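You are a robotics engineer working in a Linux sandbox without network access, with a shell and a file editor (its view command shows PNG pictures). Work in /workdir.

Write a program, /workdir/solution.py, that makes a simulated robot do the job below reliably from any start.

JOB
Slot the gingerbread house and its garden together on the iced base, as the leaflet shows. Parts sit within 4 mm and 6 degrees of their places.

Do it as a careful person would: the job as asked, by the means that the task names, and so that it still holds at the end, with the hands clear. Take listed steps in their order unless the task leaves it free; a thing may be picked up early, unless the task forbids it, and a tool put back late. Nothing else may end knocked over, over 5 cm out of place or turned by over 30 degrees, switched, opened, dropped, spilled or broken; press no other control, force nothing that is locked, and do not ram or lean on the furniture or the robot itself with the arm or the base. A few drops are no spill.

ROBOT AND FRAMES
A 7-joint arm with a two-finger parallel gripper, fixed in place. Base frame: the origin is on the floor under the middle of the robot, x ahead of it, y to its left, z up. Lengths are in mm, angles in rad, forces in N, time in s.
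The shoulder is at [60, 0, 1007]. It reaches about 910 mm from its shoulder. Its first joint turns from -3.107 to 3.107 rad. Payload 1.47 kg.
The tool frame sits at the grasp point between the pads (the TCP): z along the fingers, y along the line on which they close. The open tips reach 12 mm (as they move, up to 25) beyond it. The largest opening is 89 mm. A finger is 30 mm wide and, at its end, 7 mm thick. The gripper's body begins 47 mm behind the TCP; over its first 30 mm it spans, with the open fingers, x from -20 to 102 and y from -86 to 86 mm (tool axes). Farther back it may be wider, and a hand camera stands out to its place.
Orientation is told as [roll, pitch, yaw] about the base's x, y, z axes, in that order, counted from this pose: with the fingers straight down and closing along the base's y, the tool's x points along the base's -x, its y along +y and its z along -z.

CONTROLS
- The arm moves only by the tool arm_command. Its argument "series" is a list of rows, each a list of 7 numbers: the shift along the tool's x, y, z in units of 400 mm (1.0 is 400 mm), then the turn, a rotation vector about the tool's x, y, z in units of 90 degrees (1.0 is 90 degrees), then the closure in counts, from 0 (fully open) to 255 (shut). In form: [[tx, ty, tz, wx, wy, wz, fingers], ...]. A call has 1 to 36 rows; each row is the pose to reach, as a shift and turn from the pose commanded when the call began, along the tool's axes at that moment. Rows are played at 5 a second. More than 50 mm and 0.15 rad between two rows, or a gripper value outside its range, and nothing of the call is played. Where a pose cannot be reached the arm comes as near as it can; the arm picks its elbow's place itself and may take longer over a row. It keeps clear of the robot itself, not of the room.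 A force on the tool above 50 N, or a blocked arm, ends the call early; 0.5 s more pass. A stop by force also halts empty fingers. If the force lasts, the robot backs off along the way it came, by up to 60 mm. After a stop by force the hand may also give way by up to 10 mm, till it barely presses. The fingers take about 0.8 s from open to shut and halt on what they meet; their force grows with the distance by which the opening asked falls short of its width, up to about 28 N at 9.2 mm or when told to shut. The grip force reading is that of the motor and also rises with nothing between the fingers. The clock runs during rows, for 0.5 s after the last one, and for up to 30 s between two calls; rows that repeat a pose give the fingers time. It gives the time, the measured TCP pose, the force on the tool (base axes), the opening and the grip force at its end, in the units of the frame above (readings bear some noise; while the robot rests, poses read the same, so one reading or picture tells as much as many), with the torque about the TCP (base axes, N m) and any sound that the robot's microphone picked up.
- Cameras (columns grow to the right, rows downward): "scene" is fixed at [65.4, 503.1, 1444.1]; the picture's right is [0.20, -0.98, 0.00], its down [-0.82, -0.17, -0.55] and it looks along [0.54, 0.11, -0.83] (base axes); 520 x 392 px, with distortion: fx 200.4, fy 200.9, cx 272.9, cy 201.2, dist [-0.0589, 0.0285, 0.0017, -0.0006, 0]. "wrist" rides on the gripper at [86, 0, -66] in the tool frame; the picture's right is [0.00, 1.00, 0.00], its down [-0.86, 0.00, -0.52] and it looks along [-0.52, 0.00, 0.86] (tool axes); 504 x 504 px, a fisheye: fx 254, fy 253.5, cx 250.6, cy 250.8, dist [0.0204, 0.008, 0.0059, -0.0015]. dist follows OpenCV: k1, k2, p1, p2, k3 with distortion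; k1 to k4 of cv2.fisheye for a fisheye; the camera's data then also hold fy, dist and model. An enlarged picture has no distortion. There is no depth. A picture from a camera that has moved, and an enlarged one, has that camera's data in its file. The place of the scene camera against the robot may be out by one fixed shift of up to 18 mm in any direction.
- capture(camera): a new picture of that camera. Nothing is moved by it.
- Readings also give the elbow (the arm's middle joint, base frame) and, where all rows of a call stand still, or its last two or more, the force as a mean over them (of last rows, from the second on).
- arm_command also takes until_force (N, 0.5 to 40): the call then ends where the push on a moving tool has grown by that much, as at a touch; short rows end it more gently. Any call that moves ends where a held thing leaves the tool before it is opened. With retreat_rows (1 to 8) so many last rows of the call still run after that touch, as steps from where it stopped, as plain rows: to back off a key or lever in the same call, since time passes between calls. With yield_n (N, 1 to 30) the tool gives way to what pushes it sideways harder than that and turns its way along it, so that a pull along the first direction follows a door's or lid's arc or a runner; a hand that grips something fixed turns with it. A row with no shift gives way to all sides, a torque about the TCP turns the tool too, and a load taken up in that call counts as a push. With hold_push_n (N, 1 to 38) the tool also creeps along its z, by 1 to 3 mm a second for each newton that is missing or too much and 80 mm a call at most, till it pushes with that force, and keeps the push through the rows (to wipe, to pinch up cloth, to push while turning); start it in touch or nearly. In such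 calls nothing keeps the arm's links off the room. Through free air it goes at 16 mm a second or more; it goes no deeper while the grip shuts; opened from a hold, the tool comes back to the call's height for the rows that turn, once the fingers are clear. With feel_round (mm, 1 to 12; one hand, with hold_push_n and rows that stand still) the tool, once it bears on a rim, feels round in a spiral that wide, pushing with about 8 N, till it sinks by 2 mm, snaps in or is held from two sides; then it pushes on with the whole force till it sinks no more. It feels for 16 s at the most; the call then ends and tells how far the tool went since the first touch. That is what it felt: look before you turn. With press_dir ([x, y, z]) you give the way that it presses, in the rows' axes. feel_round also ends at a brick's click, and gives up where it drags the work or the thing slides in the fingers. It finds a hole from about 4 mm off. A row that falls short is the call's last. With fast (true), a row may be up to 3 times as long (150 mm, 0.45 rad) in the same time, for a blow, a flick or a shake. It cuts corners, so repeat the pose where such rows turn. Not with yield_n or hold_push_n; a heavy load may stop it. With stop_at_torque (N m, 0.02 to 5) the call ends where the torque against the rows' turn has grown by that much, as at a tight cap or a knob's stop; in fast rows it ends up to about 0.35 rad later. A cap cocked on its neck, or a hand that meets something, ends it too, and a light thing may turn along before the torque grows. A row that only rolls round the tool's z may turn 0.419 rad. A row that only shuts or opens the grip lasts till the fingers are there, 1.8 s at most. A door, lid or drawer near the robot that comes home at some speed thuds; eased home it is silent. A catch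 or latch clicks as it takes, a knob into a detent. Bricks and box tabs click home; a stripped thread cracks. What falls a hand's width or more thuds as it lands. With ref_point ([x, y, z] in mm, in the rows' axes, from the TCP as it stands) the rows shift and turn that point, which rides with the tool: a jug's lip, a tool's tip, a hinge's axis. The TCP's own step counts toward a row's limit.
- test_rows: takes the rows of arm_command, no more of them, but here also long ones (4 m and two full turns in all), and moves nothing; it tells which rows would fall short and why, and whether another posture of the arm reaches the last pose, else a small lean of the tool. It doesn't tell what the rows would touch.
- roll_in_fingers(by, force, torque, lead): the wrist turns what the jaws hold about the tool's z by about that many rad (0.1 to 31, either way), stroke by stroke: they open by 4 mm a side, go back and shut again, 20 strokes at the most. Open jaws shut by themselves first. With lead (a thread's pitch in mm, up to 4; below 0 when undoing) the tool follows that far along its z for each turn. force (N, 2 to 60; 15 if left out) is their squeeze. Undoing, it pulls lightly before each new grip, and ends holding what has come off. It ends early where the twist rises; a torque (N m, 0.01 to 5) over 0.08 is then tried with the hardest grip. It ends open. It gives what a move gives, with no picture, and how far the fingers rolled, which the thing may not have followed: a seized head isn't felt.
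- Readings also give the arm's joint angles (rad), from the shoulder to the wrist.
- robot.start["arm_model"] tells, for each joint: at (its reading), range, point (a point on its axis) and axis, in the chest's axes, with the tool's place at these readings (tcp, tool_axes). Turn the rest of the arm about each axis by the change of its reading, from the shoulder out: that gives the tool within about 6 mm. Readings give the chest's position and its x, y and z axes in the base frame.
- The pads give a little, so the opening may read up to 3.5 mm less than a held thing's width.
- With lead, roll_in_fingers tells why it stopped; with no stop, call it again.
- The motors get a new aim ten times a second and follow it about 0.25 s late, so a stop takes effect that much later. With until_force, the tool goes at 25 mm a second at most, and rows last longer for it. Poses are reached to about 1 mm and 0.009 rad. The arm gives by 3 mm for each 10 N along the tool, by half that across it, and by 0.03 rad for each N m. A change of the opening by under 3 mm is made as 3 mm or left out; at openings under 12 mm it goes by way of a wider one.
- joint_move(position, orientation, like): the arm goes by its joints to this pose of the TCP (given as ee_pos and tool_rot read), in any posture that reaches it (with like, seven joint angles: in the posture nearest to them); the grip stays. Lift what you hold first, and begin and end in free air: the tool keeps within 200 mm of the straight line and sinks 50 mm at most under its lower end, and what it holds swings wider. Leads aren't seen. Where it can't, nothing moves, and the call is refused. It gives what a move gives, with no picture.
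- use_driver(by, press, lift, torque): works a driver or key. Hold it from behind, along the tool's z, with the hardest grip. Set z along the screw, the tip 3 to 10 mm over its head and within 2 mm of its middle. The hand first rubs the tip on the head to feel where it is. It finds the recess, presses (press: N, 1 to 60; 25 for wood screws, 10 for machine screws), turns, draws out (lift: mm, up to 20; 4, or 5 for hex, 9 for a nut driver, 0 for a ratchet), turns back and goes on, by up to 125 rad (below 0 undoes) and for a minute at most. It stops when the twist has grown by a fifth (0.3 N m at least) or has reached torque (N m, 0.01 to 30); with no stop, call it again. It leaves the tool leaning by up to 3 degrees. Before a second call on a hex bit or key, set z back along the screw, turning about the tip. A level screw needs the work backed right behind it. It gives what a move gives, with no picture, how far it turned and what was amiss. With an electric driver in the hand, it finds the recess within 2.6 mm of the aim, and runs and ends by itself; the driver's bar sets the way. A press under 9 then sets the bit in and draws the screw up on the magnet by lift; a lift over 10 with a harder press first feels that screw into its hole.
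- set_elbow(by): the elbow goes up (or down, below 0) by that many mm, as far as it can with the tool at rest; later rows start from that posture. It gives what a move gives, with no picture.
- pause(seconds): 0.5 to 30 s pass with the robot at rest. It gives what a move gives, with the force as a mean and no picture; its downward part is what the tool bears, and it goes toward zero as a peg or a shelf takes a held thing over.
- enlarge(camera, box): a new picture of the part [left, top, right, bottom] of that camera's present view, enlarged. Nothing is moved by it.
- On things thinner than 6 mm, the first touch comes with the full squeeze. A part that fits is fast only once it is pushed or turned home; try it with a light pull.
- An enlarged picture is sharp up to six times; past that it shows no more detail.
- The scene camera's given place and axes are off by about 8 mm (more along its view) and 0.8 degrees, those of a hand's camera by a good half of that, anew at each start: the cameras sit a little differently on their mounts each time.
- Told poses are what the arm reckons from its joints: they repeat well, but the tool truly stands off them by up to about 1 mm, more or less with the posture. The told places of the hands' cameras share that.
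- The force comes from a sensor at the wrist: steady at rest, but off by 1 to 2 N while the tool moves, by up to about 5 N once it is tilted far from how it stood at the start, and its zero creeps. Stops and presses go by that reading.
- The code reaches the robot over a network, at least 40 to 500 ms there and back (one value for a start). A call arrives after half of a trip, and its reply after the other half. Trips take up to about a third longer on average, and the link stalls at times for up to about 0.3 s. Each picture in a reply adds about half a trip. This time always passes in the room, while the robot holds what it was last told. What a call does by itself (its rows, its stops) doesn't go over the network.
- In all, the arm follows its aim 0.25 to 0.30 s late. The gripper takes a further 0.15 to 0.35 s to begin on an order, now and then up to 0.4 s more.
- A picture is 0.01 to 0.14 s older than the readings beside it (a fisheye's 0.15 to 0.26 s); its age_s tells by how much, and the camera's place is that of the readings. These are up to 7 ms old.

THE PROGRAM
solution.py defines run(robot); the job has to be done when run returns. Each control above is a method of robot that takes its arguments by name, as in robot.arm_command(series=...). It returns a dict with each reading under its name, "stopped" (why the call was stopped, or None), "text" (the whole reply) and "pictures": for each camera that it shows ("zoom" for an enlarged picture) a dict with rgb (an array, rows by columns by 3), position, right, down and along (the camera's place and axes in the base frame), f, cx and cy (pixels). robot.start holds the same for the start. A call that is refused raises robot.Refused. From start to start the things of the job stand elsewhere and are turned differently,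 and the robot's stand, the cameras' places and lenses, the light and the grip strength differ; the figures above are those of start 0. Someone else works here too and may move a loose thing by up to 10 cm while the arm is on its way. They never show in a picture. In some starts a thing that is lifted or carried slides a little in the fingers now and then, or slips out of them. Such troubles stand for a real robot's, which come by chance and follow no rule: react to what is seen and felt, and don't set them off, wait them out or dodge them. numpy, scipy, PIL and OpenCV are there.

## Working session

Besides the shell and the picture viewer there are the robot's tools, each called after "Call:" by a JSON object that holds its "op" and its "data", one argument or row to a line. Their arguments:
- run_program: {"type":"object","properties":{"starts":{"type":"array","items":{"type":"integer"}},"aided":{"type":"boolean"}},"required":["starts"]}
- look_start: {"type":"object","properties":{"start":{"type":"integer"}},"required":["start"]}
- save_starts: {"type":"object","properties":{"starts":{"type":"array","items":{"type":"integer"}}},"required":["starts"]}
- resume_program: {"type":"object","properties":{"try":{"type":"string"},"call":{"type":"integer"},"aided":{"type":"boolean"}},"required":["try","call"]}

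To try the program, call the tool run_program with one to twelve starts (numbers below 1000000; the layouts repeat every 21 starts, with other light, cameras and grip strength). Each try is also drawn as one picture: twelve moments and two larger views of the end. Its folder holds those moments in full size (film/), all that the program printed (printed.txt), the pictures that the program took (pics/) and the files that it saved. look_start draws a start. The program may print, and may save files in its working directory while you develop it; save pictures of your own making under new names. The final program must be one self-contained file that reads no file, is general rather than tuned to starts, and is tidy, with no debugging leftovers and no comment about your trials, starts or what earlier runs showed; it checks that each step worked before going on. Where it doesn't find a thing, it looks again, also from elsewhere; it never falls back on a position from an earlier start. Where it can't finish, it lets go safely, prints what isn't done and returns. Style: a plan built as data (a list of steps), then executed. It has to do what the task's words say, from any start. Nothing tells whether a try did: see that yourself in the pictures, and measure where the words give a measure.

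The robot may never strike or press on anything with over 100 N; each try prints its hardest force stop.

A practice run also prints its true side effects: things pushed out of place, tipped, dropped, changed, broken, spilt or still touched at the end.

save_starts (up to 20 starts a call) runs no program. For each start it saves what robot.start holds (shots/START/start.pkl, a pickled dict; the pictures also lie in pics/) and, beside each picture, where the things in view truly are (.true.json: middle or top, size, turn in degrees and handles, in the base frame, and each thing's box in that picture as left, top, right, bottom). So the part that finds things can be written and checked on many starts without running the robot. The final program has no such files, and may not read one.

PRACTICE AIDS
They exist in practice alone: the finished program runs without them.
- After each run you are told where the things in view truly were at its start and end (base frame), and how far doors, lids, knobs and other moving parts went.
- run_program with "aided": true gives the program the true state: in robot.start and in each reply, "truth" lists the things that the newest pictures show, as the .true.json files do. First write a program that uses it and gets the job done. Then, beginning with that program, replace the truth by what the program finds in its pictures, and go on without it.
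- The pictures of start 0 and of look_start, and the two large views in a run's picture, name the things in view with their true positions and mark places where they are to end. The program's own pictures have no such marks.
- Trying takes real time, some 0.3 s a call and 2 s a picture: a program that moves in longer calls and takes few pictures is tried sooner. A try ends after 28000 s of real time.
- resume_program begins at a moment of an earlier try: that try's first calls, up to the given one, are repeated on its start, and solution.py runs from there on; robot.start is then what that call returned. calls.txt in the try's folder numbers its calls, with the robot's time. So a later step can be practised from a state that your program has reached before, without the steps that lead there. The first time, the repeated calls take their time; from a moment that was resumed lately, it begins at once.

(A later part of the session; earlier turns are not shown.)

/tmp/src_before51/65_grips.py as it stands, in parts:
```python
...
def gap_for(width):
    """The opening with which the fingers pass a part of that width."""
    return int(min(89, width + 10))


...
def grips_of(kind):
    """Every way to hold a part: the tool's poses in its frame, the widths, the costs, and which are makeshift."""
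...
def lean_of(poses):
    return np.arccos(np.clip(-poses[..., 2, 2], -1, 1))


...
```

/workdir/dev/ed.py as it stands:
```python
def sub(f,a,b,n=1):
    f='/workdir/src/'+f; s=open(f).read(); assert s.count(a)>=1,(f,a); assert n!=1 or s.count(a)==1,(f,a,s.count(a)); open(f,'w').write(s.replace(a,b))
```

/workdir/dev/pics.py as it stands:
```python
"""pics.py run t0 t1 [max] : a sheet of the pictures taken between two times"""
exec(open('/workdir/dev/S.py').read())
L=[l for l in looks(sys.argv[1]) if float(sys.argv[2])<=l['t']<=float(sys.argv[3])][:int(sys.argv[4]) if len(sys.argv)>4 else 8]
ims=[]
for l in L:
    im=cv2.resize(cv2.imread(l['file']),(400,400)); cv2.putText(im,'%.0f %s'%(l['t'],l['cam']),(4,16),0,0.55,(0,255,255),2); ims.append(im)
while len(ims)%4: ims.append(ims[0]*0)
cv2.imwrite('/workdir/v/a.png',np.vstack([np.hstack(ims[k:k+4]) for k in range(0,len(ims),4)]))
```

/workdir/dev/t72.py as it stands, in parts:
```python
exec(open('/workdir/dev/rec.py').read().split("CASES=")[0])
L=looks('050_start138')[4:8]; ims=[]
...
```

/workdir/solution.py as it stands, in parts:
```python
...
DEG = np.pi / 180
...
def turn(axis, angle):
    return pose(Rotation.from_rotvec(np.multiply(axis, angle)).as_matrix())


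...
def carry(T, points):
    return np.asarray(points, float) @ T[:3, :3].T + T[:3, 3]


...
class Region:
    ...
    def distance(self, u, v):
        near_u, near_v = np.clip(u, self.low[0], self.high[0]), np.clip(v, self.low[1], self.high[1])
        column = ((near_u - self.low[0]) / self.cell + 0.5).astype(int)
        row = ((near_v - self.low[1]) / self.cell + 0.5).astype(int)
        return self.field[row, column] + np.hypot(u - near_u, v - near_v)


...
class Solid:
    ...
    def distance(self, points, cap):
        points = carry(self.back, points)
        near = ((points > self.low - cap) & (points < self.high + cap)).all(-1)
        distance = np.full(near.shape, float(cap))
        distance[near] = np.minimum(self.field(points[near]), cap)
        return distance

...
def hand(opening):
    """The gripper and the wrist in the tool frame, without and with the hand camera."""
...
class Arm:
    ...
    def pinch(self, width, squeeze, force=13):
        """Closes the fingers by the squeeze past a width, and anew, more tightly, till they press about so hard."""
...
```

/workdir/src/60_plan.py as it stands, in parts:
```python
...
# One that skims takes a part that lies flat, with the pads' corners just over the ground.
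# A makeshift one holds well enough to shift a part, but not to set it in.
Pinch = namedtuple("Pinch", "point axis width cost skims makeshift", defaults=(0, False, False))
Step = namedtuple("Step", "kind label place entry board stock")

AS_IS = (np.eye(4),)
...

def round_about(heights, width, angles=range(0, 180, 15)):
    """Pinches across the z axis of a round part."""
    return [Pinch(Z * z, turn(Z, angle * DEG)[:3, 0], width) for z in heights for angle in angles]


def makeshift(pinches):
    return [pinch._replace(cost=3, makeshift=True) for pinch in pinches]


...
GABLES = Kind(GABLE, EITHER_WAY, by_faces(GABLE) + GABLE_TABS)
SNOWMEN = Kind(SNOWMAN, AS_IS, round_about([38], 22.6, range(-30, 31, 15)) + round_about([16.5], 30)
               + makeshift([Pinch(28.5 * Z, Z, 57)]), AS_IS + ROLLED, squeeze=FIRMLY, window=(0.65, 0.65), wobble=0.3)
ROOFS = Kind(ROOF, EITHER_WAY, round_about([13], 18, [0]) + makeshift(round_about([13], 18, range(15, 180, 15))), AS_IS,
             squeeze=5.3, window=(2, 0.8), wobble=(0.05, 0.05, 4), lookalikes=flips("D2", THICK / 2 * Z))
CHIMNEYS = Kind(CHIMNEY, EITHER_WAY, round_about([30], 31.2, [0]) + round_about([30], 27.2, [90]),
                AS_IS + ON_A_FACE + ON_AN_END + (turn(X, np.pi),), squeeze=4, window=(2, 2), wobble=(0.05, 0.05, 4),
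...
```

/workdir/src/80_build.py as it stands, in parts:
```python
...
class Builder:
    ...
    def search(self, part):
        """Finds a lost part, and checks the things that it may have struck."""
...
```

```bash
cd /workdir; for f in runs/0{43,49,50,51}*/dev.log; do awk -v f=$f '/MOVE/{m=$0} /  grip /{g=$0} / nose /{n=$0} /closed/{ if (m ~ /snowman/ && $3>23.3) print substr(f,6,13), $1,$3,$5, "|", g}' $f; done | sed -E 's/array//g; s/ +/ /g' | cut -c1-170; sed -n '1,/^def choose_transfer/p' src/65_grips.py | head -90
```

```text
043_start11/d 499.8 24.9 24.2 | 475.5 grip None 0.0s
043_start12/d 525.1 25.2 22.5 | 500.9 grip None 0.0s
043_start14/d 1039.3 23.5 27.5 | 1013.5 grip None 0.0s
043_start15/d 407.0 29.6 22.1 | 372.4 grip (([ 12., -22., 41.]), ([-0.2, 0.4, 0.9]), 'lean 41 60 cost 24.4', 'w', np.float64(22.6), 'to', ([-112., 70., -9.])) 0.5s
043_start15/d 447.5 28.8 22.9 | 430.8 grip (([ 12., -22., 41.]), ([-0.2, 0.4, 0.9]), 'lean 41 60 cost 24.4', 'w', np.float64(22.6), 'to', ([-112., 70., -9.])) 0.6s
043_start15/d 483.2 28.8 22.4 | 466.6 grip (([ 12., -22., 41.]), ([-0.2, 0.4, 0.9]), 'lean 41 60 cost 24.4', 'w', np.float64(22.6), 'to', ([-112., 70., -9.])) 0.5s
043_start15/d 518.4 28.8 22.1 | 502.0 grip (([ 12., -22., 41.]), ([-0.2, 0.4, 0.9]), 'lean 41 60 cost 24.4', 'w', np.float64(22.6), 'to', ([-112., 70., -9.])) 0.5s
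043_start17/d 414.8 24.9 22.1 | 394.3 grip None 0.0s
043_start18/d 443.0 24.9 24.0 | 418.2 grip None 0.0s
043_start19/d 441.9 24.1 21.5 | 421.0 grip None 0.0s
043_start20/d 609.6 23.7 19.5 | 587.3 grip None 0.0s
043_start20/d 751.8 28.9 17.2 | 717.5 grip (([-12., 22., 41.]), ([ 0.2, -0.4, 0.9]), 'lean 48 60 cost 17.6', 'w', np.float64(22.6), 'to', ([-112., 70., -9.])) 0.5s
043_start20/d 810.8 29.6 17.2 | 784.4 grip (([-12., 22., 41.]), ([ 0.2, -0.4, 0.9]), 'lean 48 60 cost 17.6', 'w', np.float64(22.6), 'to', ([-112., 70., -9.])) 0.4s
049_start126/ 911.7 30.0 27.5 | 840.9 grip None 0.0s
049_start128/ 593.8 29.5 24.4 | 544.2 grip (([ 12., -22., 41.]), ([-0.2, 0.4, 0.9]), 'lean 48 60 cost 22.8', 'w', np.float64(22.6), 'to', ([-112., 70., -9.])) 0.7s
049_start128/ 677.6 29.5 27.4 | 622.5 grip (([ 11., -19., 43.]), ([-0.3, 0.6, 0.8]), 'lean 50 50 cost 15.3', 'w', np.float64(22.6), 'to', ([-112., 70., -9.])) 0.8s
049_start130/ 511.4 24.0 27.4 | 483.4 grip None 0.0s
049_start131/ 400.8 24.4 22.5 | 379.1 grip None 0.0s
049_start134/ 483.1 24.0 22.2 | 462.2 grip None 0.0s
049_start136/ 486.3 23.9 26.5 | 461.4 grip None 0.0s
050_start134/ 507.4 24.9 23.3 | 486.1 grip None 0.0s
050_start139/ 404.7 23.7 22.5 | 384.4 grip None 0.0s
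050_start141/ 661.8 29.2 17.1 | 612.7 grip (([ 11., -19., 49.]), ([ 0.4, -0.7, -0.6]), 'lean 64 40 cost 20.1', 'w', np.float64(22.6), 'to', ([-112., 70., -9.])) 0.5s
050_start141/ 736.1 29.6 20.8 | 693.3 grip (([ 11., -19., 43.]), ([-0.3, 0.6, 0.8]), 'lean 50 50 cost 16.5', 'w', np.float64(22.6), 'to', ([-112., 70., -9.])) 0.6s
050_start142/ 529.9 24.1 23.9 | 503.6 grip None 0.0s
050_start142/ 597.3 23.5 22.0 | 580.7 grip None 0.0s
050_start142/ 675.8 23.5 20.8 | 658.6 grip None 0.0s
050_start150/ 531.5 23.7 27.2 | 509.8 grip None 0.0s
051_start151/ 457.1 25.6 26.0 | 433.2 grip None 0.0s
051_start151/ 603.9 25.6 27.9 | 583.6 grip None 0.0s
051_start155/ 466.6 24.6 23.2 | 445.0 grip None 0.0s
051_start155/ 550.5 23.8 27.5 | 526.2 grip None 0.0s
051_start156/ 386.1 24.7 24.8 | 365.0 grip None 0.0s
051_start158/ 533.2 25.5 26.0 | 508.3 grip None 0.0s
051_start164/ 377.9 24.9 24.1 | 356.1 grip None 0.0s
# ---------------------------------------------------------------------------------------------
# Choosing a grip
# ---------------------------------------------------------------------------------------------

# A transfer: the tool's pose on the part, the part's width there, and the place to which it is to go.
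Transfer = namedtuple("Transfer", "grip width place cost")

STANDOFF = 45.0
PAD = 15.0


def gap_for(width):
    """The opening with which the fingers pass a part of that width."""
    return int(min(89, width + 10))


def grip_costs(shape, poses, pinch):
    """How poorly the pads hold a shape from each of the tool's poses: infinite where they can't."""
    cell, width = 1.5 if pinch.skims else 3, pinch.width
    pads = np.array(list(product(np.arange(cell / 2 - PAD, PAD, cell), (-0.5, 0.5), -np.arange(1.2, 38, cell))))
    points = pads * (1, width, 1) + Z * fingertip(width)
    touched = carry_many(poses, points)
    gaps = shape.distance(touched)
    touch = (gaps < 1.0) * (1 if pinch.skims else ramp(-pads[:, 2], -1, 12))
    area = cell ** 2 * np.minimum(touch[:, pads[:, 1] < 0].sum(1), touch[:, pads[:, 1] > 0].sum(1))
    share = touch / (touch.sum(1, keepdims=True) + 1e-9)
    lever = np.abs((share * touched[..., 0]).sum(1) - shape.points[:, 0].mean())
    part = carry_many(np.linalg.inv(poses), shape.points[::8])
    unfit = (hand(gap_for(width))[1].distance(part).min(1) < 1) | (gaps.min(1) < -0.6) | (area < 4 * cell)
    return (2 * np.log(900 / np.clip(area, 1, 900)) + lever / 20 + np.abs(share @ points[:, 0]) / 15
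            + 1.5 * ramp(-part[..., 0].mean(1), 0, 15) + np.where(unfit, np.inf, 0))


def approaches(shape, pinch):
    """The tool's poses, in the part's frame, that make the pinch."""
    point, axis, width = pinch[:3]
    if pinch.skims:
        frames = [pose(np.c_[np.cross(side * axis, down), side * axis, down], point + depth * down)
                  for side in (1, -1) for down in (Y, -Y) for depth in shape.high[1] + np.array([-0.5, 4.5])]
        leans = [shift(x) @ turn(Y, angle * DEG) @ shift(np.sign(angle) * PAD)
                 for angle in range(-65, 66, 5) if abs(angle) > 10 for x in (-2, 0, 2)]
        moves = leans + [shift(x) for x in (-10.5, -5, 0, 5, 10.5)]
    else:
        across = unit(np.cross(axis, -Z if abs(axis[2]) < 0.9 else X))
        frames = [pose(np.c_[side * across, side * axis, np.cross(across, axis)], point) for side in (1, -1)]
        bites = [(0, 12)] if width < 10 else list(product((-10, -5, 0, 5, 10), (2, 5, 8, 12, 16, 20)))
        moves = [turn(Y, angle * DEG) @ shift(-offset, 0, bite)
                 for angle in range(0, 360, 10) for offset, bite in bites]
    return (np.array(frames)[:, None] @ np.array(moves) @ shift(z=-fingertip(width))).reshape(-1, 4, 4)


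@lru_cache(maxsize=None)
def grips_of(kind):
    """Every way to hold a part: the tool's poses in its frame, the widths, the costs, and which are makeshift."""
    found = []
    for pinch in kind.pinches:
        poses = approaches(kind.shape, pinch)
        costs = pinch.cost + in_batches(lambda batch: grip_costs(kind.shape, batch, pinch), poses, 150)
        columns = poses, np.full(len(poses), float(pinch.width)), costs, np.full(len(poses), pinch.makeshift)
        found.append([column[costs < np.inf] for column in columns])
    return [np.concatenate(column) for column in zip(*found)]


def lean_of(poses):
    return np.arccos(np.clip(-poses[..., 2, 2], -1, 1))


def leaning(poses):
    """What it costs to lean the hand so. High over the table it may lean farther."""
    limit = np.interp(poses[..., 2, 3] - TABLE_HEIGHT, (40, 90), (66, 86)) * DEG
    return np.where(lean_of(poses) < limit, (lean_of(poses) / (32 * DEG)) ** 2, np.inf)


def crowding(room):
    """What it costs to pass things with so little room."""
    return np.where(room < 1.5, np.inf, 3 * ramp(-room, -6, -1.5) ** 2)


def repeating(poses, vain):
    """What it costs to come with the fingers much as they came in vain before."""
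    offsets = np.linalg.norm(poses[:, :3, 2:] - vain[:3, 2:], axis=1)
    return 8 * ramp(-offsets @ (40, 1), -30, -8)


def stubbing(poses, width, bodies, least):
    """Infinite where a fingertip would have less than that room as it closes on that width."""
    corners = np.array(list(product((-PAD, 0, PAD), (-1, 1), (0, -10))))
    tips = carry_many(poses, np.concatenate([corners * (1, opening / 2 + 4, 1) + Z * fingertip(opening)
                                             for opening in (width, gap_for(width))]))
    middle, stubbed = tips.mean((0, 1)), np.zeros(len(poses), bool)
```

```bash
cd /workdir; awk '$1>=433 && $1<=462' runs/051_start151/dev.log | sed -E 's/array//g; s/ +/ /g' | cut -c1-170; grep -n " nose " runs/051_start151/dev.log | cut -c1-120;  python3 dev/pics.py 051_start151 440 505 8
```

```text
 433.2 fit060 1.1s base 983/0.83 left_side_wall 133/0.97 right_side_wall 98/0.75 door 46/0.61 back_gable 140/0.63 front_gable 286/0.93
 433.2 front gable [ 0.47 0.76 -0.17 0.15 -0.09 0.18] 
 433.2 base [-0.04 0.31 -0.01 0.09 0.04 0.05] 
 433.2 Frame [-0.24 0.08 0. 0.12 -0.02 -0.11] 
 433.2 examined True [ 0.5 0.8 -0.2 0.1 -0.1 0.2] 
 433.2 DONE front gable [ 0. 0. 0. 0. 0. -0.] rounds 1
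 433.2 MOVE snowman
 433.2 grip (([ 0., 0., 51.]), ([-0.5, -0.9, 0. ]), 'lean 0 0 cost 4.8', 'w', np.float64(22.6), 'to', ([-112., 70., -9.])) 4.6s
 433.2 grip None 0.0s
 433.2 grip None 0.0s
 433.2 grip None 0.0s
 433.2 grip None 0.0s
 433.2 grip None 0.0s
 433.2 grip None 0.0s
 433.2 grip None 0.0s
 433.2 grip None 0.0s
 433.2 grip None 0.0s
 433.2 grip None 0.0s
 433.2 grip None 0.0s
 440.8 route [0. 0. 0.] [0. 0. 0.] 0.1s
 447.4 fit061 0.1s snowman 165/0.88
 447.4 Frame [-0.31 -0.23 0. -0. 0. -0.1 ] 
 447.4 measured True 
 449.6 fit062 0.1s snowman 174/0.88
 449.6 Frame [-0.28 0.33 0. -0. -0. -0.6 ] 
 449.6 measured True 
 453.2 guarded True None [-0.1, 0.2, 0.5]
 455.6 guarded True None [0.0, -0.1, 0.4]
 457.1 closed 25.6 F 26.0 joints [-0.67 0.84 0. 1.33 0. 0.97 0.46]
 460.8 TROUBLE the fingers missed the snowman
83: 101.2   nose True [ 577.15 -405.18  739.56] [0.01 0.01 1.  ] 55.7
92: 125.0   nose True [ 577.28 -404.16  738.89] [0. 0. 1.] 56.4
371: 477.3   nose True [ 576.66 -405.37  739.95] [0.01 0.   1.  ] 57.4
380: 504.4   nose True [ 576.71 -404.21  738.89] [0. 0. 1.] 56.7
461: 551.6   nose True [ 620.04 -434.9   740.52] [ 0. -0.  1.] 55.8
470: 570.5   nose True [ 620.07 -434.35  738.89] [-0. -0.  1.] 56.6
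547: 621.0   nose True [ 620.45 -434.74  740.09] [0.01 0.   1.  ] 56.4
556: 640.1   nose True [ 620.28 -434.23  738.89] [-0. -0.  1.] 55.0
624: 735.6   nose True [599.2  166.13 752.18] [ 0.01 -0.01  1.  ] -89.0
1138:1507.4   nose True [599.07 165.93 752.21] [ 0.01 -0.01  1.  ] -88.7
```

View /workdir/v/a.png

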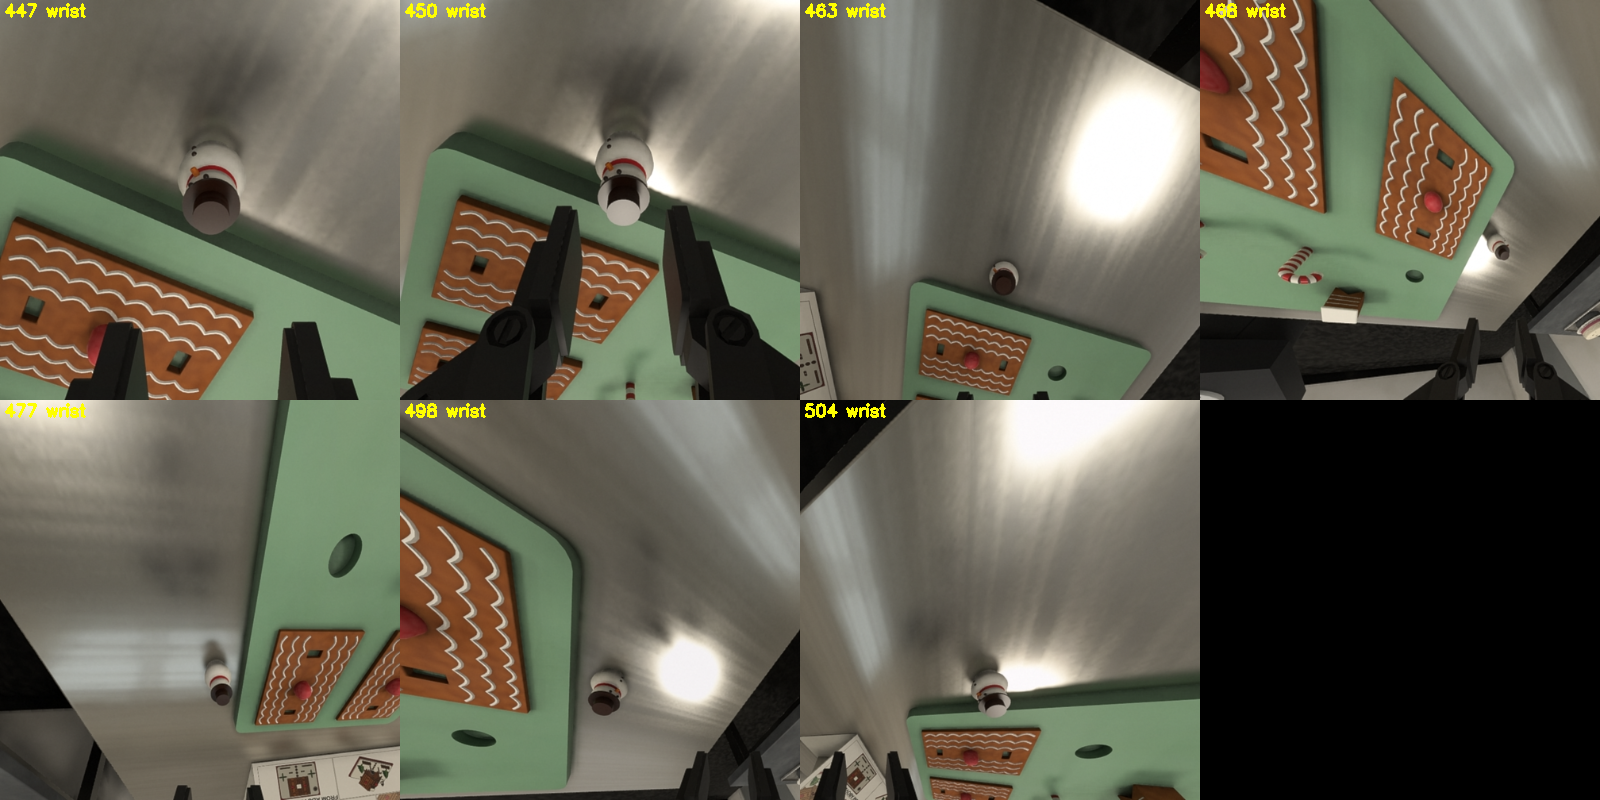

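```bash
cd /workdir; grep -n -A4 "^def fingertip" src/*.py; python3 - <<'E'
import re,glob
rows=[]
for f in sorted(glob.glob('runs/0[45]*/dev.log')):
    m='';g=None;z=None;first=False
    for l in open(f):
        if 'MOVE' in l: m=l
        if ' nose ' in l:
            x=re.findall(r'\[(.*?)\]',l); z=float(x[0].split()[2]); up=float(x[1].split()[2])
        if '  grip (' in l and 'snowman' in m:
            s=l.replace('array','').replace('np.float64','')
            v=re.findall(r'\[(.*?)\]',s); c=float(re.search(r'cost ([\d.]+)',s)[1])
            if g is None: g=(v[0].replace(' ',''),v[1].replace(' ',''),re.search(r'lean \d+ \d+',s)[0],re.search(r"'w', \(?([\d.]+)",s)[1])
        if 'closed' in l and 'snowman' in m and g:
            if up>.9 and g[3]=='22.6': rows.append((g[0],g[1],g[2],float(l.split()[2]),z,f[5:17]))
            g=None
for r in sorted(rows,key=lambda r:(r[0].split(',')[-1],r[3])): print(*r)
E
```

```text
src/20_shapes.py:109:def fingertip(opening):
src/20_shapes.py-110-    return np.interp(opening, [22, 47, 70, 89], [25, 23.5, 19, 12])
src/20_shapes.py-111-
src/20_shapes.py-112-
src/20_shapes.py-113-@lru_cache(maxsize=10)
--
src/65_grips.py:143:def fingertips_at(points, yaws, opening):
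src/65_grips.py-144-    """The tool's poses, upright or leaning, with the fingers' lowest edge at each of the points."""
src/65_grips.py-145-    return np.array([shift(*point) @ tool_turn(yaw) @ turn(Y, lean * DEG)
src/65_grips.py-146-                     @ shift(np.sign(lean) * PAD, 0, -fingertip(opening))
src/65_grips.py-147-                     for point, yaw, lean in product(points, yaws, (0, 20, -20, 40, -40))])
-6.,-11.,50. -0.4,-0.7,-0.5 lean 30 30 22.1 739.24 043_start12/
-6.,-11.,50. -0.4,-0.7,-0.5 lean 30 30 23.1 738.79 051_start158
0.,0.,51. 0.3,1.,0. lean 0 0 21.1 739.12 040_start71/
0.,0.,51. -0.3,1.,0. lean 0 0 21.6 739.6 051_start161
0.,0.,51. -0.5,0.9,0. lean 0 0 22.0 740.77 040_start73/
0.,0.,51. -0.3,1.,0. lean 0 0 22.0 741.44 043_start13/
0.,0.,51. -0.5,0.9,0. lean 1 0 22.0 754.98 045_start103
0.,0.,51. -0.5,0.9,0. lean 1 0 22.0 755.85 045_start103
0.,0.,51. -0.5,0.9,0. lean 0 0 22.0 739.71 051_start157
0.,0.,51. 0.,1.,0. lean 1 0 22.0 753.14 051_start157
0.,0.,51. -0.5,0.9,0. lean 0 0 22.1 753.02 040_start65/
0.,0.,51. -0.5,0.9,0. lean 2 0 22.1 754.11 043_start20/
0.,0.,51. 0.5,0.9,0. lean 0 0 22.1 738.97 045_start111
0.,0.,51. -0.5,0.9,0. lean 0 0 22.1 740.53 050_start146
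0.,0.,51. -0.5,0.9,0. lean 1 0 22.4 753.57 049_start128
0.,0.,51. -0.5,0.9,0. lean 0 0 22.5 739.33 043_start16/
0.,0.,51. 0.3,1.,0. lean 1 0 22.5 753.03 050_start141
-8.,13.,51. -0.5,0.8,-0.3 lean 20 20 22.5 738.89 051_start151
0.,0.,51. -0.3,1.,0. lean 0 0 22.6 739.43 051_start154
0.,0.,51. -0.3,1.,0. lean 0 0 22.7 740.09 040_start66/
0.,0.,51. -0.5,0.9,0. lean 0 0 22.7 739.73 049_start127
0.,0.,51. 0.5,0.9,0. lean 0 0 22.7 738.82 051_start153
0.,0.,51. 0.5,0.9,0. lean 0 0 22.8 739.79 040_start69/
0.,0.,51. 0.3,1.,0. lean 0 0 22.8 739.99 045_start114
0.,0.,51. -0.3,1.,0. lean 0 0 22.9 740.13 040_start70/
0.,0.,51. 0.,1.,0. lean 0 0 22.9 752.91 043_start17/
0.,0.,51. -0.5,0.9,0. lean 0 0 22.9 740.56 051_start152
0.,0.,51. -0.5,0.9,0. lean 0 0 23.0 739.41 050_start144
0.,0.,51. 0.3,1.,0. lean 0 0 23.1 740.45 040_start72/
0.,0.,51. -0.3,1.,0. lean 0 0 23.1 739.56 049_start133
0.,0.,51. 0.3,1.,0. lean 0 0 23.1 739.53 049_start135
0.,0.,51. -0.5,0.9,0. lean 0 0 23.2 740.57 040_start64/
0.,0.,51. 0.3,1.,0. lean 1 0 23.2 751.77 043_start15/
0.,0.,51. -0.3,1.,0. lean 0 0 23.2 739.79 049_start129
0.,0.,51. 0.5,0.9,0. lean 0 0 23.2 740.28 049_start132
0.,0.,51. -0.3,1.,0. lean 0 0 23.5 739.28 043_start14/
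0.,0.,51. 0.5,-0.9,0. lean 0 0 23.5 739.94 050_start142
0.,0.,51. 0.5,0.9,0. lean 1 0 23.5 753.28 050_start142
0.,0.,51. -0.5,0.9,0. lean 0 0 23.6 739.54 045_start102
0.,0.,51. -0.5,0.9,0. lean 0 0 23.7 740.57 040_start64/
0.,0.,51. -0.5,0.9,0. lean 0 0 23.7 740.93 043_start20/
0.,0.,51. -0.3,1.,0. lean 0 0 23.7 738.87 050_start139
0.,0.,51. -0.3,1.,0. lean 0 0 23.7 739.61 050_start150
0.,0.,51. 0.3,1.,0. lean 0 0 23.8 739.25 051_start155
0.,0.,51. -0.5,0.9,0. lean 0 0 23.9 739.83 049_start136
0.,0.,51. -0.5,0.9,0. lean 0 0 24.0 739.65 049_start130
0.,0.,51. 0.3,1.,0. lean 0 0 24.0 738.24 049_start134
0.,0.,51. -0.5,0.9,0. lean 0 0 24.1 739.94 050_start142
0.,0.,51. 0.5,0.9,0. lean 0 0 24.3 738.97 045_start111
0.,0.,51. -0.5,0.9,0. lean 0 0 24.4 739.99 045_start104
0.,0.,51. -0.5,0.9,0. lean 0 0 24.4 739.11 049_start131
0.,0.,51. 0.3,1.,0. lean 0 0 24.6 739.25 051_start155
0.,0.,51. 0.3,1.,0. lean 0 0 24.7 738.61 051_start156
0.,0.,51. -0.5,0.9,0. lean 0 0 24.8 739.54 045_start102
0.,0.,51. -0.5,0.9,0. lean 0 0 24.9 739.73 043_start18/
0.,0.,51. 0.3,1.,0. lean 0 0 24.9 738.49 050_start134
0.,0.,51. -0.5,-0.9,0. lean 0 0 25.6 738.89 051_start151
-8.,13.,51. -0.5,0.8,-0.3 lean 20 20 25.6 738.89 051_start151
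1.,-2.,52. -0.5,0.9,-0.2 lean 10 10 22.4 741.96 045_start103
0.,-3.,52. 0.,1.,-0.2 lean 10 10 22.7 740.04 050_start143
1.,-2.,52. -0.5,0.9,-0.2 lean 10 10 23.1 739.3 050_start145
1.,2.,52. -0.5,-0.9,-0.2 lean 10 10 23.2 739.88 049_start137
1.,3.,52. -0.3,-1.,-0.2 lean 10 10 23.2 739.63 050_start138
0.,-3.,52. 0.,1.,-0.2 lean 10 10 24.0 738.17 045_start101
1.,-2.,52. -0.5,0.9,-0.2 lean 10 10 24.1 739.6 043_start19/
1.,2.,52. -0.5,-0.9,-0.2 lean 10 10 24.9 739.88 043_start11/
0.,-3.,52. 0.,1.,-0.2 lean 10 10 24.9 739.46 043_start17/
0.,-3.,52. 0.,1.,-0.2 lean 10 10 24.9 739.34 051_start164
1.,3.,52. -0.3,-1.,-0.2 lean 10 10 25.2 739.24 043_start12/
1.,2.,52. -0.5,-0.9,-0.2 lean 10 10 25.5 738.79 051_start158
```

```bash
cd /workdir; python3 - <<'E'
import sys; sys.path.insert(0,'/workdir/dev')
from ed import sub
sub('60_plan.py','''# A makeshift one holds well enough to shift a part, but not to set it in.
Pinch = namedtuple("Pinch", "point axis width cost skims makeshift", defaults=(0, False, False))
''','''# A makeshift one holds well enough to shift a part, but not to set it in.
# The pads stay by the spare height over where the part gets wider.
Pinch = namedtuple("Pinch", "point axis width cost skims makeshift spare", defaults=(0, False, False, 0))
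''')
sub('60_plan.py','''def round_about(heights, width, angles=range(0, 180, 15)):
    """Pinches across the z axis of a round part."""
    return [Pinch(Z * z, turn(Z, angle * DEG)[:3, 0], width) for z in heights for angle in angles]
''','''def round_about(height, width, angles=range(0, 180, 15), spare=0):
    """Pinches across the z axis of a round part."""
    return [Pinch(Z * height, turn(Z, angle * DEG)[:3, 0], width, spare=spare) for angle in angles]
''')
sub('60_plan.py','round_about([38], 22.6, range(-30, 31, 15)) + round_about([16.5], 30)','round_about(38, 22.6, range(-30, 31, 15), 3) + round_about(16.5, 30)')
sub('60_plan.py','round_about([13], 18, [0]) + makeshift(round_about([13], 18, range(15, 180, 15)))','round_about(13, 18, [0]) + makeshift(round_about(13, 18, range(15, 180, 15)))')
sub('60_plan.py','round_about([30], 31.2, [0]) + round_about([30], 27.2, [90])','round_about(30, 31.2, [0]) + round_about(30, 27.2, [90])')
sub('65_grips.py','''    unfit = (hand(gap_for(width))[1].distance(part).min(1) < 1) | (gaps.min(1) < -0.6) | (area < 4 * cell)
''','''    unfit = (hand(gap_for(width))[1].distance(part).min(1) < 1) | (gaps.min(1) < -0.6) | (area < 4 * cell)
    if pinch.spare:
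        unfit |= shape.distance(touched - pinch.spare * Z).min(1) < -0.6
''')
E
./build.sh; cat > /tmp/t1.py <<'E'
exec(open('/workdir/solution.py').read())
np.set_printoptions(precision=1, suppress=True, linewidth=200)
for sp in (3,0):
    SNOWMEN.pinches=[p._replace(spare=sp) if p.width==22.6 else p for p in SNOWMEN.pinches]; grips_of.cache_clear()
    g,w,c,m=grips_of(SNOWMEN); k=w==22.6; g,c=g[k],c[k]; L=np.round(lean_of(g)/DEG)
    print(sp,len(g))
    for l in range(0,130,10):
        s=L==l
        if s.any(): i=c[s].argmin(); print('  ',l,s.sum(),'%.1f'%c[s][i],g[s][i][:3,3],'tip',carry(g[s][i],[0,0,25]))
E
python3 /tmp/t1.py; dev/story.sh 051_start152 660 1030 170 50; dev/story.sh 051_start153 620 700 170 20
```

```text
3 1360
   20 120 5.5 [ 0.   1.1 55.7] tip [ 0.  -7.4 32.2]
   30 240 5.4 [ 0.  -0.2 57.7] tip [  0.  -12.7  36. ]
   40 40 6.6 [  0.  -20.5  46.9] tip [ 0.  -4.4 27.7]
   50 20 8.6 [  0.  -24.   45.1] tip [ 0.  -4.9 29. ]
   60 100 5.3 [ 0.  -0.7 49.1] tip [  0.  -22.4  36.6]
   70 140 5.0 [ 0.   5.  50.5] tip [  0.  -18.5  41.9]
   80 200 4.6 [ 0.   4.  43.8] tip [  0.  -20.6  39.4]
   90 120 4.3 [ 0. 13. 43.] tip [  0. -12.  43.]
   100 140 4.5 [ 0.   9.7 41.4] tip [  0.  -14.9  45.7]
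   110 100 5.0 [ 0.   8.1 45.7] tip [  0.  -15.4  54.2]
   120 100 5.2 [ 0.  12.8 42.2] tip [ 0.  -8.9 54.7]
0 2210
   0 50 4.8 [ 0.  0. 51.] tip [ 0.  0. 26.]
   10 40 4.9 [ 0.  -2.7 51.6] tip [ 0. -7. 27.]
   20 120 5.5 [ 0.   1.1 55.7] tip [ 0.  -7.4 32.2]
   30 300 5.4 [  0.  -12.8  50.2] tip [ 0.  -0.3 28.5]
   40 200 5.1 [ 0.  10.9 51. ] tip [ 0.  -5.2 31.8]
   50 100 5.3 [ 0.   3.5 54. ] tip [  0.  -15.6  37.9]
   60 200 4.3 [ 0.   5.3 46.8] tip [  0.  -16.4  34.3]
   70 240 4.4 [ 0.   3.  44.4] tip [  0.  -20.5  35.8]
   80 200 4.6 [ 0.   4.  43.8] tip [  0.  -20.6  39.4]
   90 120 4.3 [ 0. 13. 43.] tip [  0. -12.  43.]
   100 140 4.5 [ 0.   9.7 41.4] tip [  0.  -14.9  45.7]
   110 160 4.7 [ 0.  10.1 39.6] tip [  0.  -13.4  48.2]
   120 140 4.1 [ 0.  10.3 37.8] tip [  0.  -11.4  50.3]
 673.5 examined True [-0.4 1.5 -0.6 -0.2 0.7 -0.1] 
 673.5 DONE left roof panel [ 0. 0. -0. -0. -0. 0.] rounds 1
 673.5 MOVE right roof panel
 684.8 TROUBLE the right roof panel isn't where it was
 696.4 examined False [294.5 -25.4 154.1 -0.5 -40.2 1.6] 
 717.2 RECOGNISE (True_, True_) [ 523. -246. 769.] [ 466.3 -255.2 772. ] [0. 0.01 1. ] 
 742.6 examined True [301.5 -82.2 160.5 -0.3 -40. 0.9] 
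 746.0 misfits tray ['chimney']
 754.3 examined True [ 301. -203.8 -97.9 0.2 0. 2.3] 
 754.3 inspected chimney False
 769.4 closed 17.2 F 9.3 joints [-0.75 0.3 0.18 2.21 -0.09 0.64 -0.5 ]
 772.6 closed 16.9 F 13.4 joints [-0.75 0.3 0.18 2.21 -0.09 0.64 -0.5 ]
 772.6 way_up [ 0. 0. 30.]
 779.5 STOP  15: LEFT [0.5, -0.2, 0.2] w 10.9
 779.5 TROUBLE the arm didn't get through
 795.5 RECOGNISE (True_, True_) [ 501. -183. 769.] [ 527.8 -138.8 772.7] [ 0.01 -0. 1. ] 
 824.4 examined True [-212.1 21.5 85.5 -23.1 35.4 -63.4] 
 830.9 misfits base ['left side wall', 'door', 'left roof panel']
 830.9 inspected left side wall True
 845.9 examined True [-0.3 0.2 0.2 0.2 0.1 -0. ] 
 845.9 inspected door True
 856.4 examined True [-0.2 1.2 -0.4 -0.4 0.4 0.1] 
 856.4 inspected left roof panel True
 861.2 misfits tray ['chimney', 'left candy cane', 'right candy cane']
 871.0 examined True [ 294.3 -203.1 -98.9 0.5 0.1 3.2] 
 871.0 inspected chimney False
 878.8 examined True [-226.7 44.5 -3.2 1.2 -0.9 -179.4] 
 878.8 inspected left candy cane False
 891.9 examined True [218.1 -41.2 -3.1 0.1 0.6 0.8] 
 891.9 inspected right candy cane False
 906.6 closed 17.2 F 9.5 joints [ 0.15 0.36 -0.45 2.16 0.25 0.66 0.69]
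 910.6 closed 17.2 F 11.3 joints [ 0.15 0.36 -0.45 2.16 0.25 0.66 0.69]
 910.6 way_up [ 0. 0. 30.]
 957.0 examined True [ 0.3 -0.8 0.1 0.2 1.7 0.2] 
 957.0 DONE right roof panel [ 0. -0. -0. 0. -0. -0.] rounds 5
 957.0 MOVE chimney
 965.3 TROUBLE the chimney isn't where it was
 977.4 examined True [ 293.8 -202.5 -98.2 0.7 0. 2.3] 
 992.3 closed 29.9 F 9.5 joints [-0.09 0.11 -0.38 2.45 -0.15 0.9 -0.39]
 995.3 closed 29.9 F 11.5 joints [-0.09 0.11 -0.38 2.45 -0.15 0.9 -0.39]
1023.6 examined True [-0. 0.6 -0.4 -0. -0.1 0.1] 
1023.6 DONE chimney [ 0. -0. -0. -0. 0. -0.] rounds 2
1023.6 MOVE left dark tree half
 622.9 examined True [-0.2 0.5 0.8 1.1 -1.2 -0.7] 
 622.9 DONE right roof panel [ 0. 0. -0. -0. 0. 0.] rounds 1
 622.9 MOVE chimney
 635.4 closed 30.1 F 8.9 joints [-0.11 0.1 -0.35 2.47 -0.13 0.9 -0.3 ]
 638.0 closed 29.6 F 12.6 joints [-0.11 0.1 -0.35 2.47 -0.13 0.91 -0.3 ]
 663.4 examined False [ 0. -0. -0. -0. -0. 0.] 
 663.4 TROUBLE the chimney isn't where it was put
 685.8 examined True [-0.1 2. 0. -0.1 0.3 0.4] 
 685.8 DONE chimney [-0.06 2.01 0.05 -0.05 0.33 0.43] rounds 1
 685.8 MOVE left dark tree half
```

```bash
cd /workdir; sed -i 's/round_about(38, 22.6, range(-30, 31, 15), 3)/round_about(38, 23, range(-30, 31, 15), 3)/' src/60_plan.py; ./build.sh; sed -i 's/22\.6/23/g' /tmp/t1.py; python3 /tmp/t1.py | head -16; awk '$1>=650 && $1<=686' runs/051_start153/dev.log | cut -c1-190 | grep -v "^ *[0-9.]* *\(base\|Frame\)" | head -40
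```

```text
3 2810
   0 150 5.8 [ 0.   0.  54.9] tip [ 0.   0.  29.9]
   10 300 5.9 [ 0.   2.9 54.7] tip [ 0.  -1.4 30.1]
   20 300 5.9 [ 0.   5.8 53.9] tip [ 0.  -2.8 30.4]
   30 300 5.7 [ 0.  -0.2 57.7] tip [  0.  -12.7  36. ]
   40 220 5.8 [ 0.   3.2 57.4] tip [  0.  -12.8  38.3]
   50 220 5.5 [ 0.   3.5 54. ] tip [  0.  -15.7  37.9]
   60 180 5.7 [ 0.  -0.7 49.1] tip [  0.  -22.4  36.6]
   70 160 5.7 [ 0.   1.2 49.1] tip [  0.  -22.3  40.5]
   80 240 5.1 [ 0.   7.9 44.5] tip [  0.  -16.7  40.1]
   90 220 4.6 [ 0.  12.9 43. ] tip [  0.  -12.1  43. ]
   100 220 5.1 [ 0.   9.7 41.4] tip [  0.  -14.9  45.7]
   110 100 5.6 [ 0.   8.1 45.7] tip [  0.  -15.4  54.3]
   120 100 5.8 [ 0.  12.7 42.2] tip [ 0.  -8.9 54.7]
0 3840
   0 200 4.8 [ 0.   0.  50.9] tip [ 0.   0.  25.9]
 650.2   settle [-0.27  0.65  4.31  0.28 -0.01  0.16]
 651.8   settle [ 0.31  0.01  4.55 -0.13 -0.32  0.02]
 653.4   settle [ 0.14  0.05  4.54 -0.07 -0.21  0.03]
 657.1   PROBE [0. 0.] at [-0.03  0.22  1.24  0.05  0.41  0.03] F [ 0.  -0.1  2.6] end 0.0
 660.3   route [ 0. -0. 35.] [0. 0. 0.] 0.1s
 663.4   fit083 1.2s base 348/0.96 right_side_wall 37/0.90 back_gable 15/0.75 left_roof_panel 189/0.66 right_roof_panel 182/0.64 chimney 114/0.51
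 663.4         chimney [ 2.45 -3.37 -1.15  0.22  0.22  0.04] 
 663.4   fit084 1.1s base 347/0.96 right_side_wall 37/0.90 back_gable 15/0.75 left_roof_panel 189/0.67 right_roof_panel 182/0.65 chimney 91/0.40
 663.4         chimney [-0.45 -6.74  1.99  0.11 -0.01 -0.85] 
 663.4   fit085 1.1s base 349/0.95 right_side_wall 37/0.90 back_gable 15/0.75 left_roof_panel 189/0.66 right_roof_panel 179/0.64 chimney 99/0.44
 663.4         chimney [ 4.46  2.11 -2.52 -0.    0.2  -0.26] 
 663.4   fit086 1.0s base 344/0.96 right_side_wall 36/0.90 back_gable 17/0.85 left_roof_panel 187/0.66 right_roof_panel 170/0.62 chimney 42/0.19
 663.4         chimney [-0.51 -1.5  -0.08  0.02 -0.02 -0.41] 
 663.4   fit087 1.0s base 351/0.93 right_side_wall 36/0.90 back_gable 14/0.70 front_gable 1/0.14 left_roof_panel 178/0.63 right_roof_panel 162/0.59 chimney 32/0.14
 663.4         chimney [ 4.03 -2.27 -2.34  0.02  0.21  0.96] 
 663.4   fit088 1.0s base 343/0.96 right_side_wall 37/0.90 back_gable 16/0.80 left_roof_panel 185/0.65 right_roof_panel 150/0.57 chimney 35/0.16
 663.4         chimney [ 0.38 -1.89 -0.26  0.05  0.04 -0.3 ] 
 663.4   fit089 1.1s base 349/0.93 right_side_wall 36/0.89 back_gable 13/0.65 front_gable 1/0.05 left_roof_panel 173/0.62 right_roof_panel 160/0.56 chimney 39/0.15
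 663.4         chimney [ 4.73 -0.61  1.66 -0.01  0.1  -3.  ] 
 663.4   fit090 1.1s base 337/0.95 right_side_wall 37/0.90 back_gable 16/0.80 left_roof_panel 185/0.62 right_roof_panel 145/0.53 chimney 42/0.20
 663.4         chimney [ 0.23 -3.1  -0.36  0.07 -0.01 -0.18] 
 663.4   fit091 1.1s base 350/0.93 right_side_wall 36/0.91 back_gable 13/0.65 front_gable 1/0.05 left_roof_panel 166/0.61 right_roof_panel 162/0.55 chimney 42/0.16
 663.4         chimney [ 4.18  0.26 -0.98  0.01  0.07 -2.99] 
 663.4   fit092 1.1s base 326/0.95 right_side_wall 36/0.90 back_gable 15/0.83 left_roof_panel 189/0.61 right_roof_panel 154/0.53 chimney 67/0.32
 663.4         chimney [ 0.19 -2.22 -1.37  0.02 -0.02 -1.34] 
 663.4   fit093 1.1s base 350/0.93 right_side_wall 36/0.89 back_gable 13/0.65 front_gable 1/0.05 left_roof_panel 164/0.61 right_roof_panel 163/0.57 chimney 40/0.16
 663.4         chimney [ 3.62  1.17 -3.66  0.    0.06 -2.94] 
 663.4   examined False [ 0. -0. -0. -0. -0.  0.] 
 663.4 TROUBLE the chimney isn't where it was put
 663.4   route [0. 0. 0.] [0. 0. 0.] 0.1s
 677.7   fit094 0.9s base 727/0.89 snowman 142/0.84 left_roof_panel 195/0.64 right_roof_panel 228/0.78 chimney 41/0.46
 677.7   route [0. 0. 0.] [0. 0. 0.] 0.1s
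 681.2   route [0. 0. 0.] [0. 0. 0.] 0.1s
 685.8   fit095 1.0s base 188/0.97 right_side_wall 39/0.87 back_gable 14/0.67 front_gable 13/0.63 snowman 9/0.90 left_roof_panel 285/0.87 right_roof_panel 168/0.65 chimney 194/0.77
 685.8         chimney [-0.06  2.01  0.05 -0.05  0.33  0.43] 
 685.8   examined True [-0.1  2.   0.  -0.1  0.3  0.4] 
 685.8 DONE chimney [-0.06  2.01  0.05 -0.05  0.33  0.43] rounds 1
 685.8 MOVE left dark tree half
 685.8   grip (array([ 0.,  0., 42.]), array([-1.,  0.,  0.]), 'lean 0 0 cost 0.1', 'w', np.float64(6.0), 'to', array([-102.,  -35.,   -9.])) 1.3s
```

```bash
cd /workdir; python3 -c "
import cv2, numpy as np
a=cv2.imread('runs/051_start153/fit083.jpg'); b=cv2.imread('runs/051_start153/fit095.jpg')
cv2.imwrite('v/a.png', np.vstack([a,b]))"; for f in runs/05[01]*/dev.log; do awk -v f=$f '/MOVE/{m=$0} /examined/{ if (m ~ /chimney/) e=$0} /DONE chimney/{print substr(f,6,13), e}' $f; done | cut -c1-100
```

```text
050_start134/  880.6   examined True [-0.6  0.2 -0.  -0.1 -0.  -0.7] 
050_start138/  710.2   examined True [ 0.2 -0.4  0.5  0.  -0.3  0. ] 
050_start139/  764.8   examined True [-0.   0.1 -0.3 -0.2 -0.1 -0.1] 
050_start141/ 1060.5   examined True [-0.  -0.4 -0.1 -0.2  0.  -0.3] 
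050_start142/ 1028.6   examined True [ 0.4  0.2  0.5 -0.2 -0.2  0.1] 
050_start143/  578.0   examined True [ 0.1  0.8 -0.1 -0.3  0.2 -0. ] 
050_start144/  707.1   examined True [-0.   0.7  0.3  0.1 -0.2 -0.4] 
050_start145/  659.2   examined True [-0.  -0.2 -0.2 -0.2  0.   0.3] 
050_start146/  606.3   examined True [-0.1  0.  -0.8  0.1 -0.2 -0. ] 
050_start150/  894.7   examined True [-0.2  0.6 -0.  -0.2  0.1 -0.1] 
051_start151/  923.9   examined True [ 0.  -0.4 -0.1 -0.2  0.3  0.2] 
051_start152/ 1023.6   examined True [-0.   0.6 -0.4 -0.  -0.1  0.1] 
051_start153/  685.8   examined True [-0.1  2.   0.  -0.1  0.3  0.4] 
051_start154/  716.8   examined True [-0.   0.9 -0.1 -0.2 -0.1  0.3] 
051_start155/  820.5   examined True [ 0.1 -0.9 -0.1 -0.2  0.2 -0.6] 
051_start156/  623.5   examined True [ 0.   0.4 -0.1 -0.3  0.1  0.1] 
051_start157/  825.8   examined True [ 0.1  1.3  0.  -0.3  0.1  0.2] 
051_start158/  822.8   examined True [-0.1  0.4 -0.  -0.3  0.   0.5] 
051_start161/  728.9   examined True [-0.   2.9  0.3  0.4 -0.2  0.1] 
051_start164/  566.7   examined True [ 0.  -0.2 -0.  -0.3  0.1  0.1] 
```

View /workdir/v/a.png

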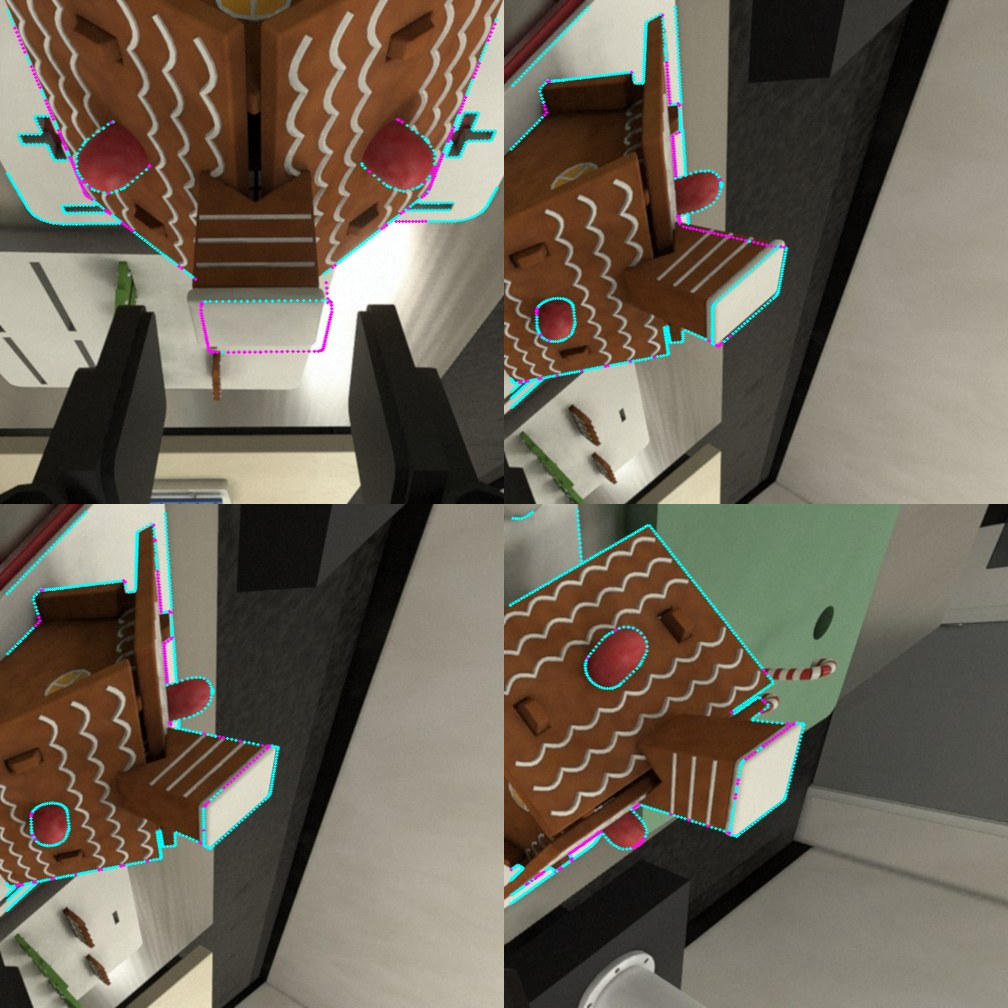

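```bash
cd /workdir; ls runs/051_start161/film | tr '\n' ' '; python3 -c "
import cv2; im=cv2.imread('runs/051_start161/film.png'); print(im.shape); h=im.shape[0]; cv2.imwrite('v/a.png', im[int(h*0.55):])"
```

```text
00_0s.png 01_41s.png 02_84s.png 03_162s.png 04_227s.png 05_318s.png 06_446s.png 07_624s.png 08_832s.png 09_1026s.png 10_1204s.png 11_1380s.png (1000, 1280, 3)
```

View /workdir/v/a.png

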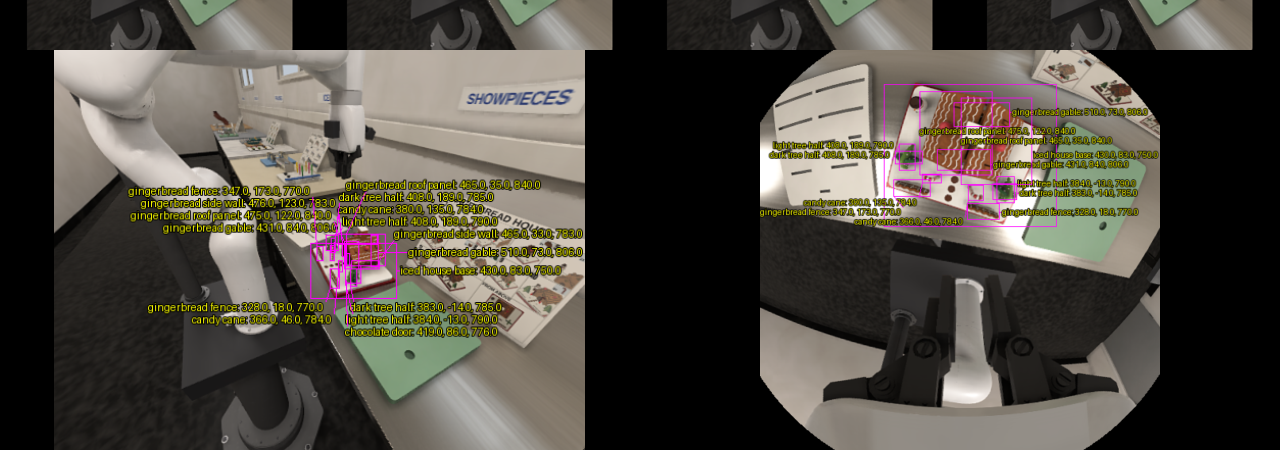

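```bash
cd /workdir; for k in chimney snowman; do echo == $k; for f in runs/0{3[6-9],4[0-9]}*/dev.log; do awk -v f=$f -v k=$k '/MOVE/{m=$0} /examined/{ if (m ~ k) e=$0} $0 ~ "DONE " k {if (e ~ /TRUE/) print substr(f,6,13), e}' $f; done | sed -E 's/ +/ /g; s/examined True//' | cut -c1-110 | tail -22; done; echo; for f in runs/05[01]*/dev.log; do awk -v f=$f '/DONE snowman/{print e} /examined/{e=$0}' $f; done | sed -E 's/.* (\S+) *\] *$/\1/' | tr '\n' ' '
```

```text
== chimney
== snowman

-0.4 0.7 0.5 0.9 -0.3 0.3 0.6 0.7 -0.5 -0.5 3.1 -0.2 0.9 0. 1.3 0.1 0.2 2.4 1.3 0.4 
```

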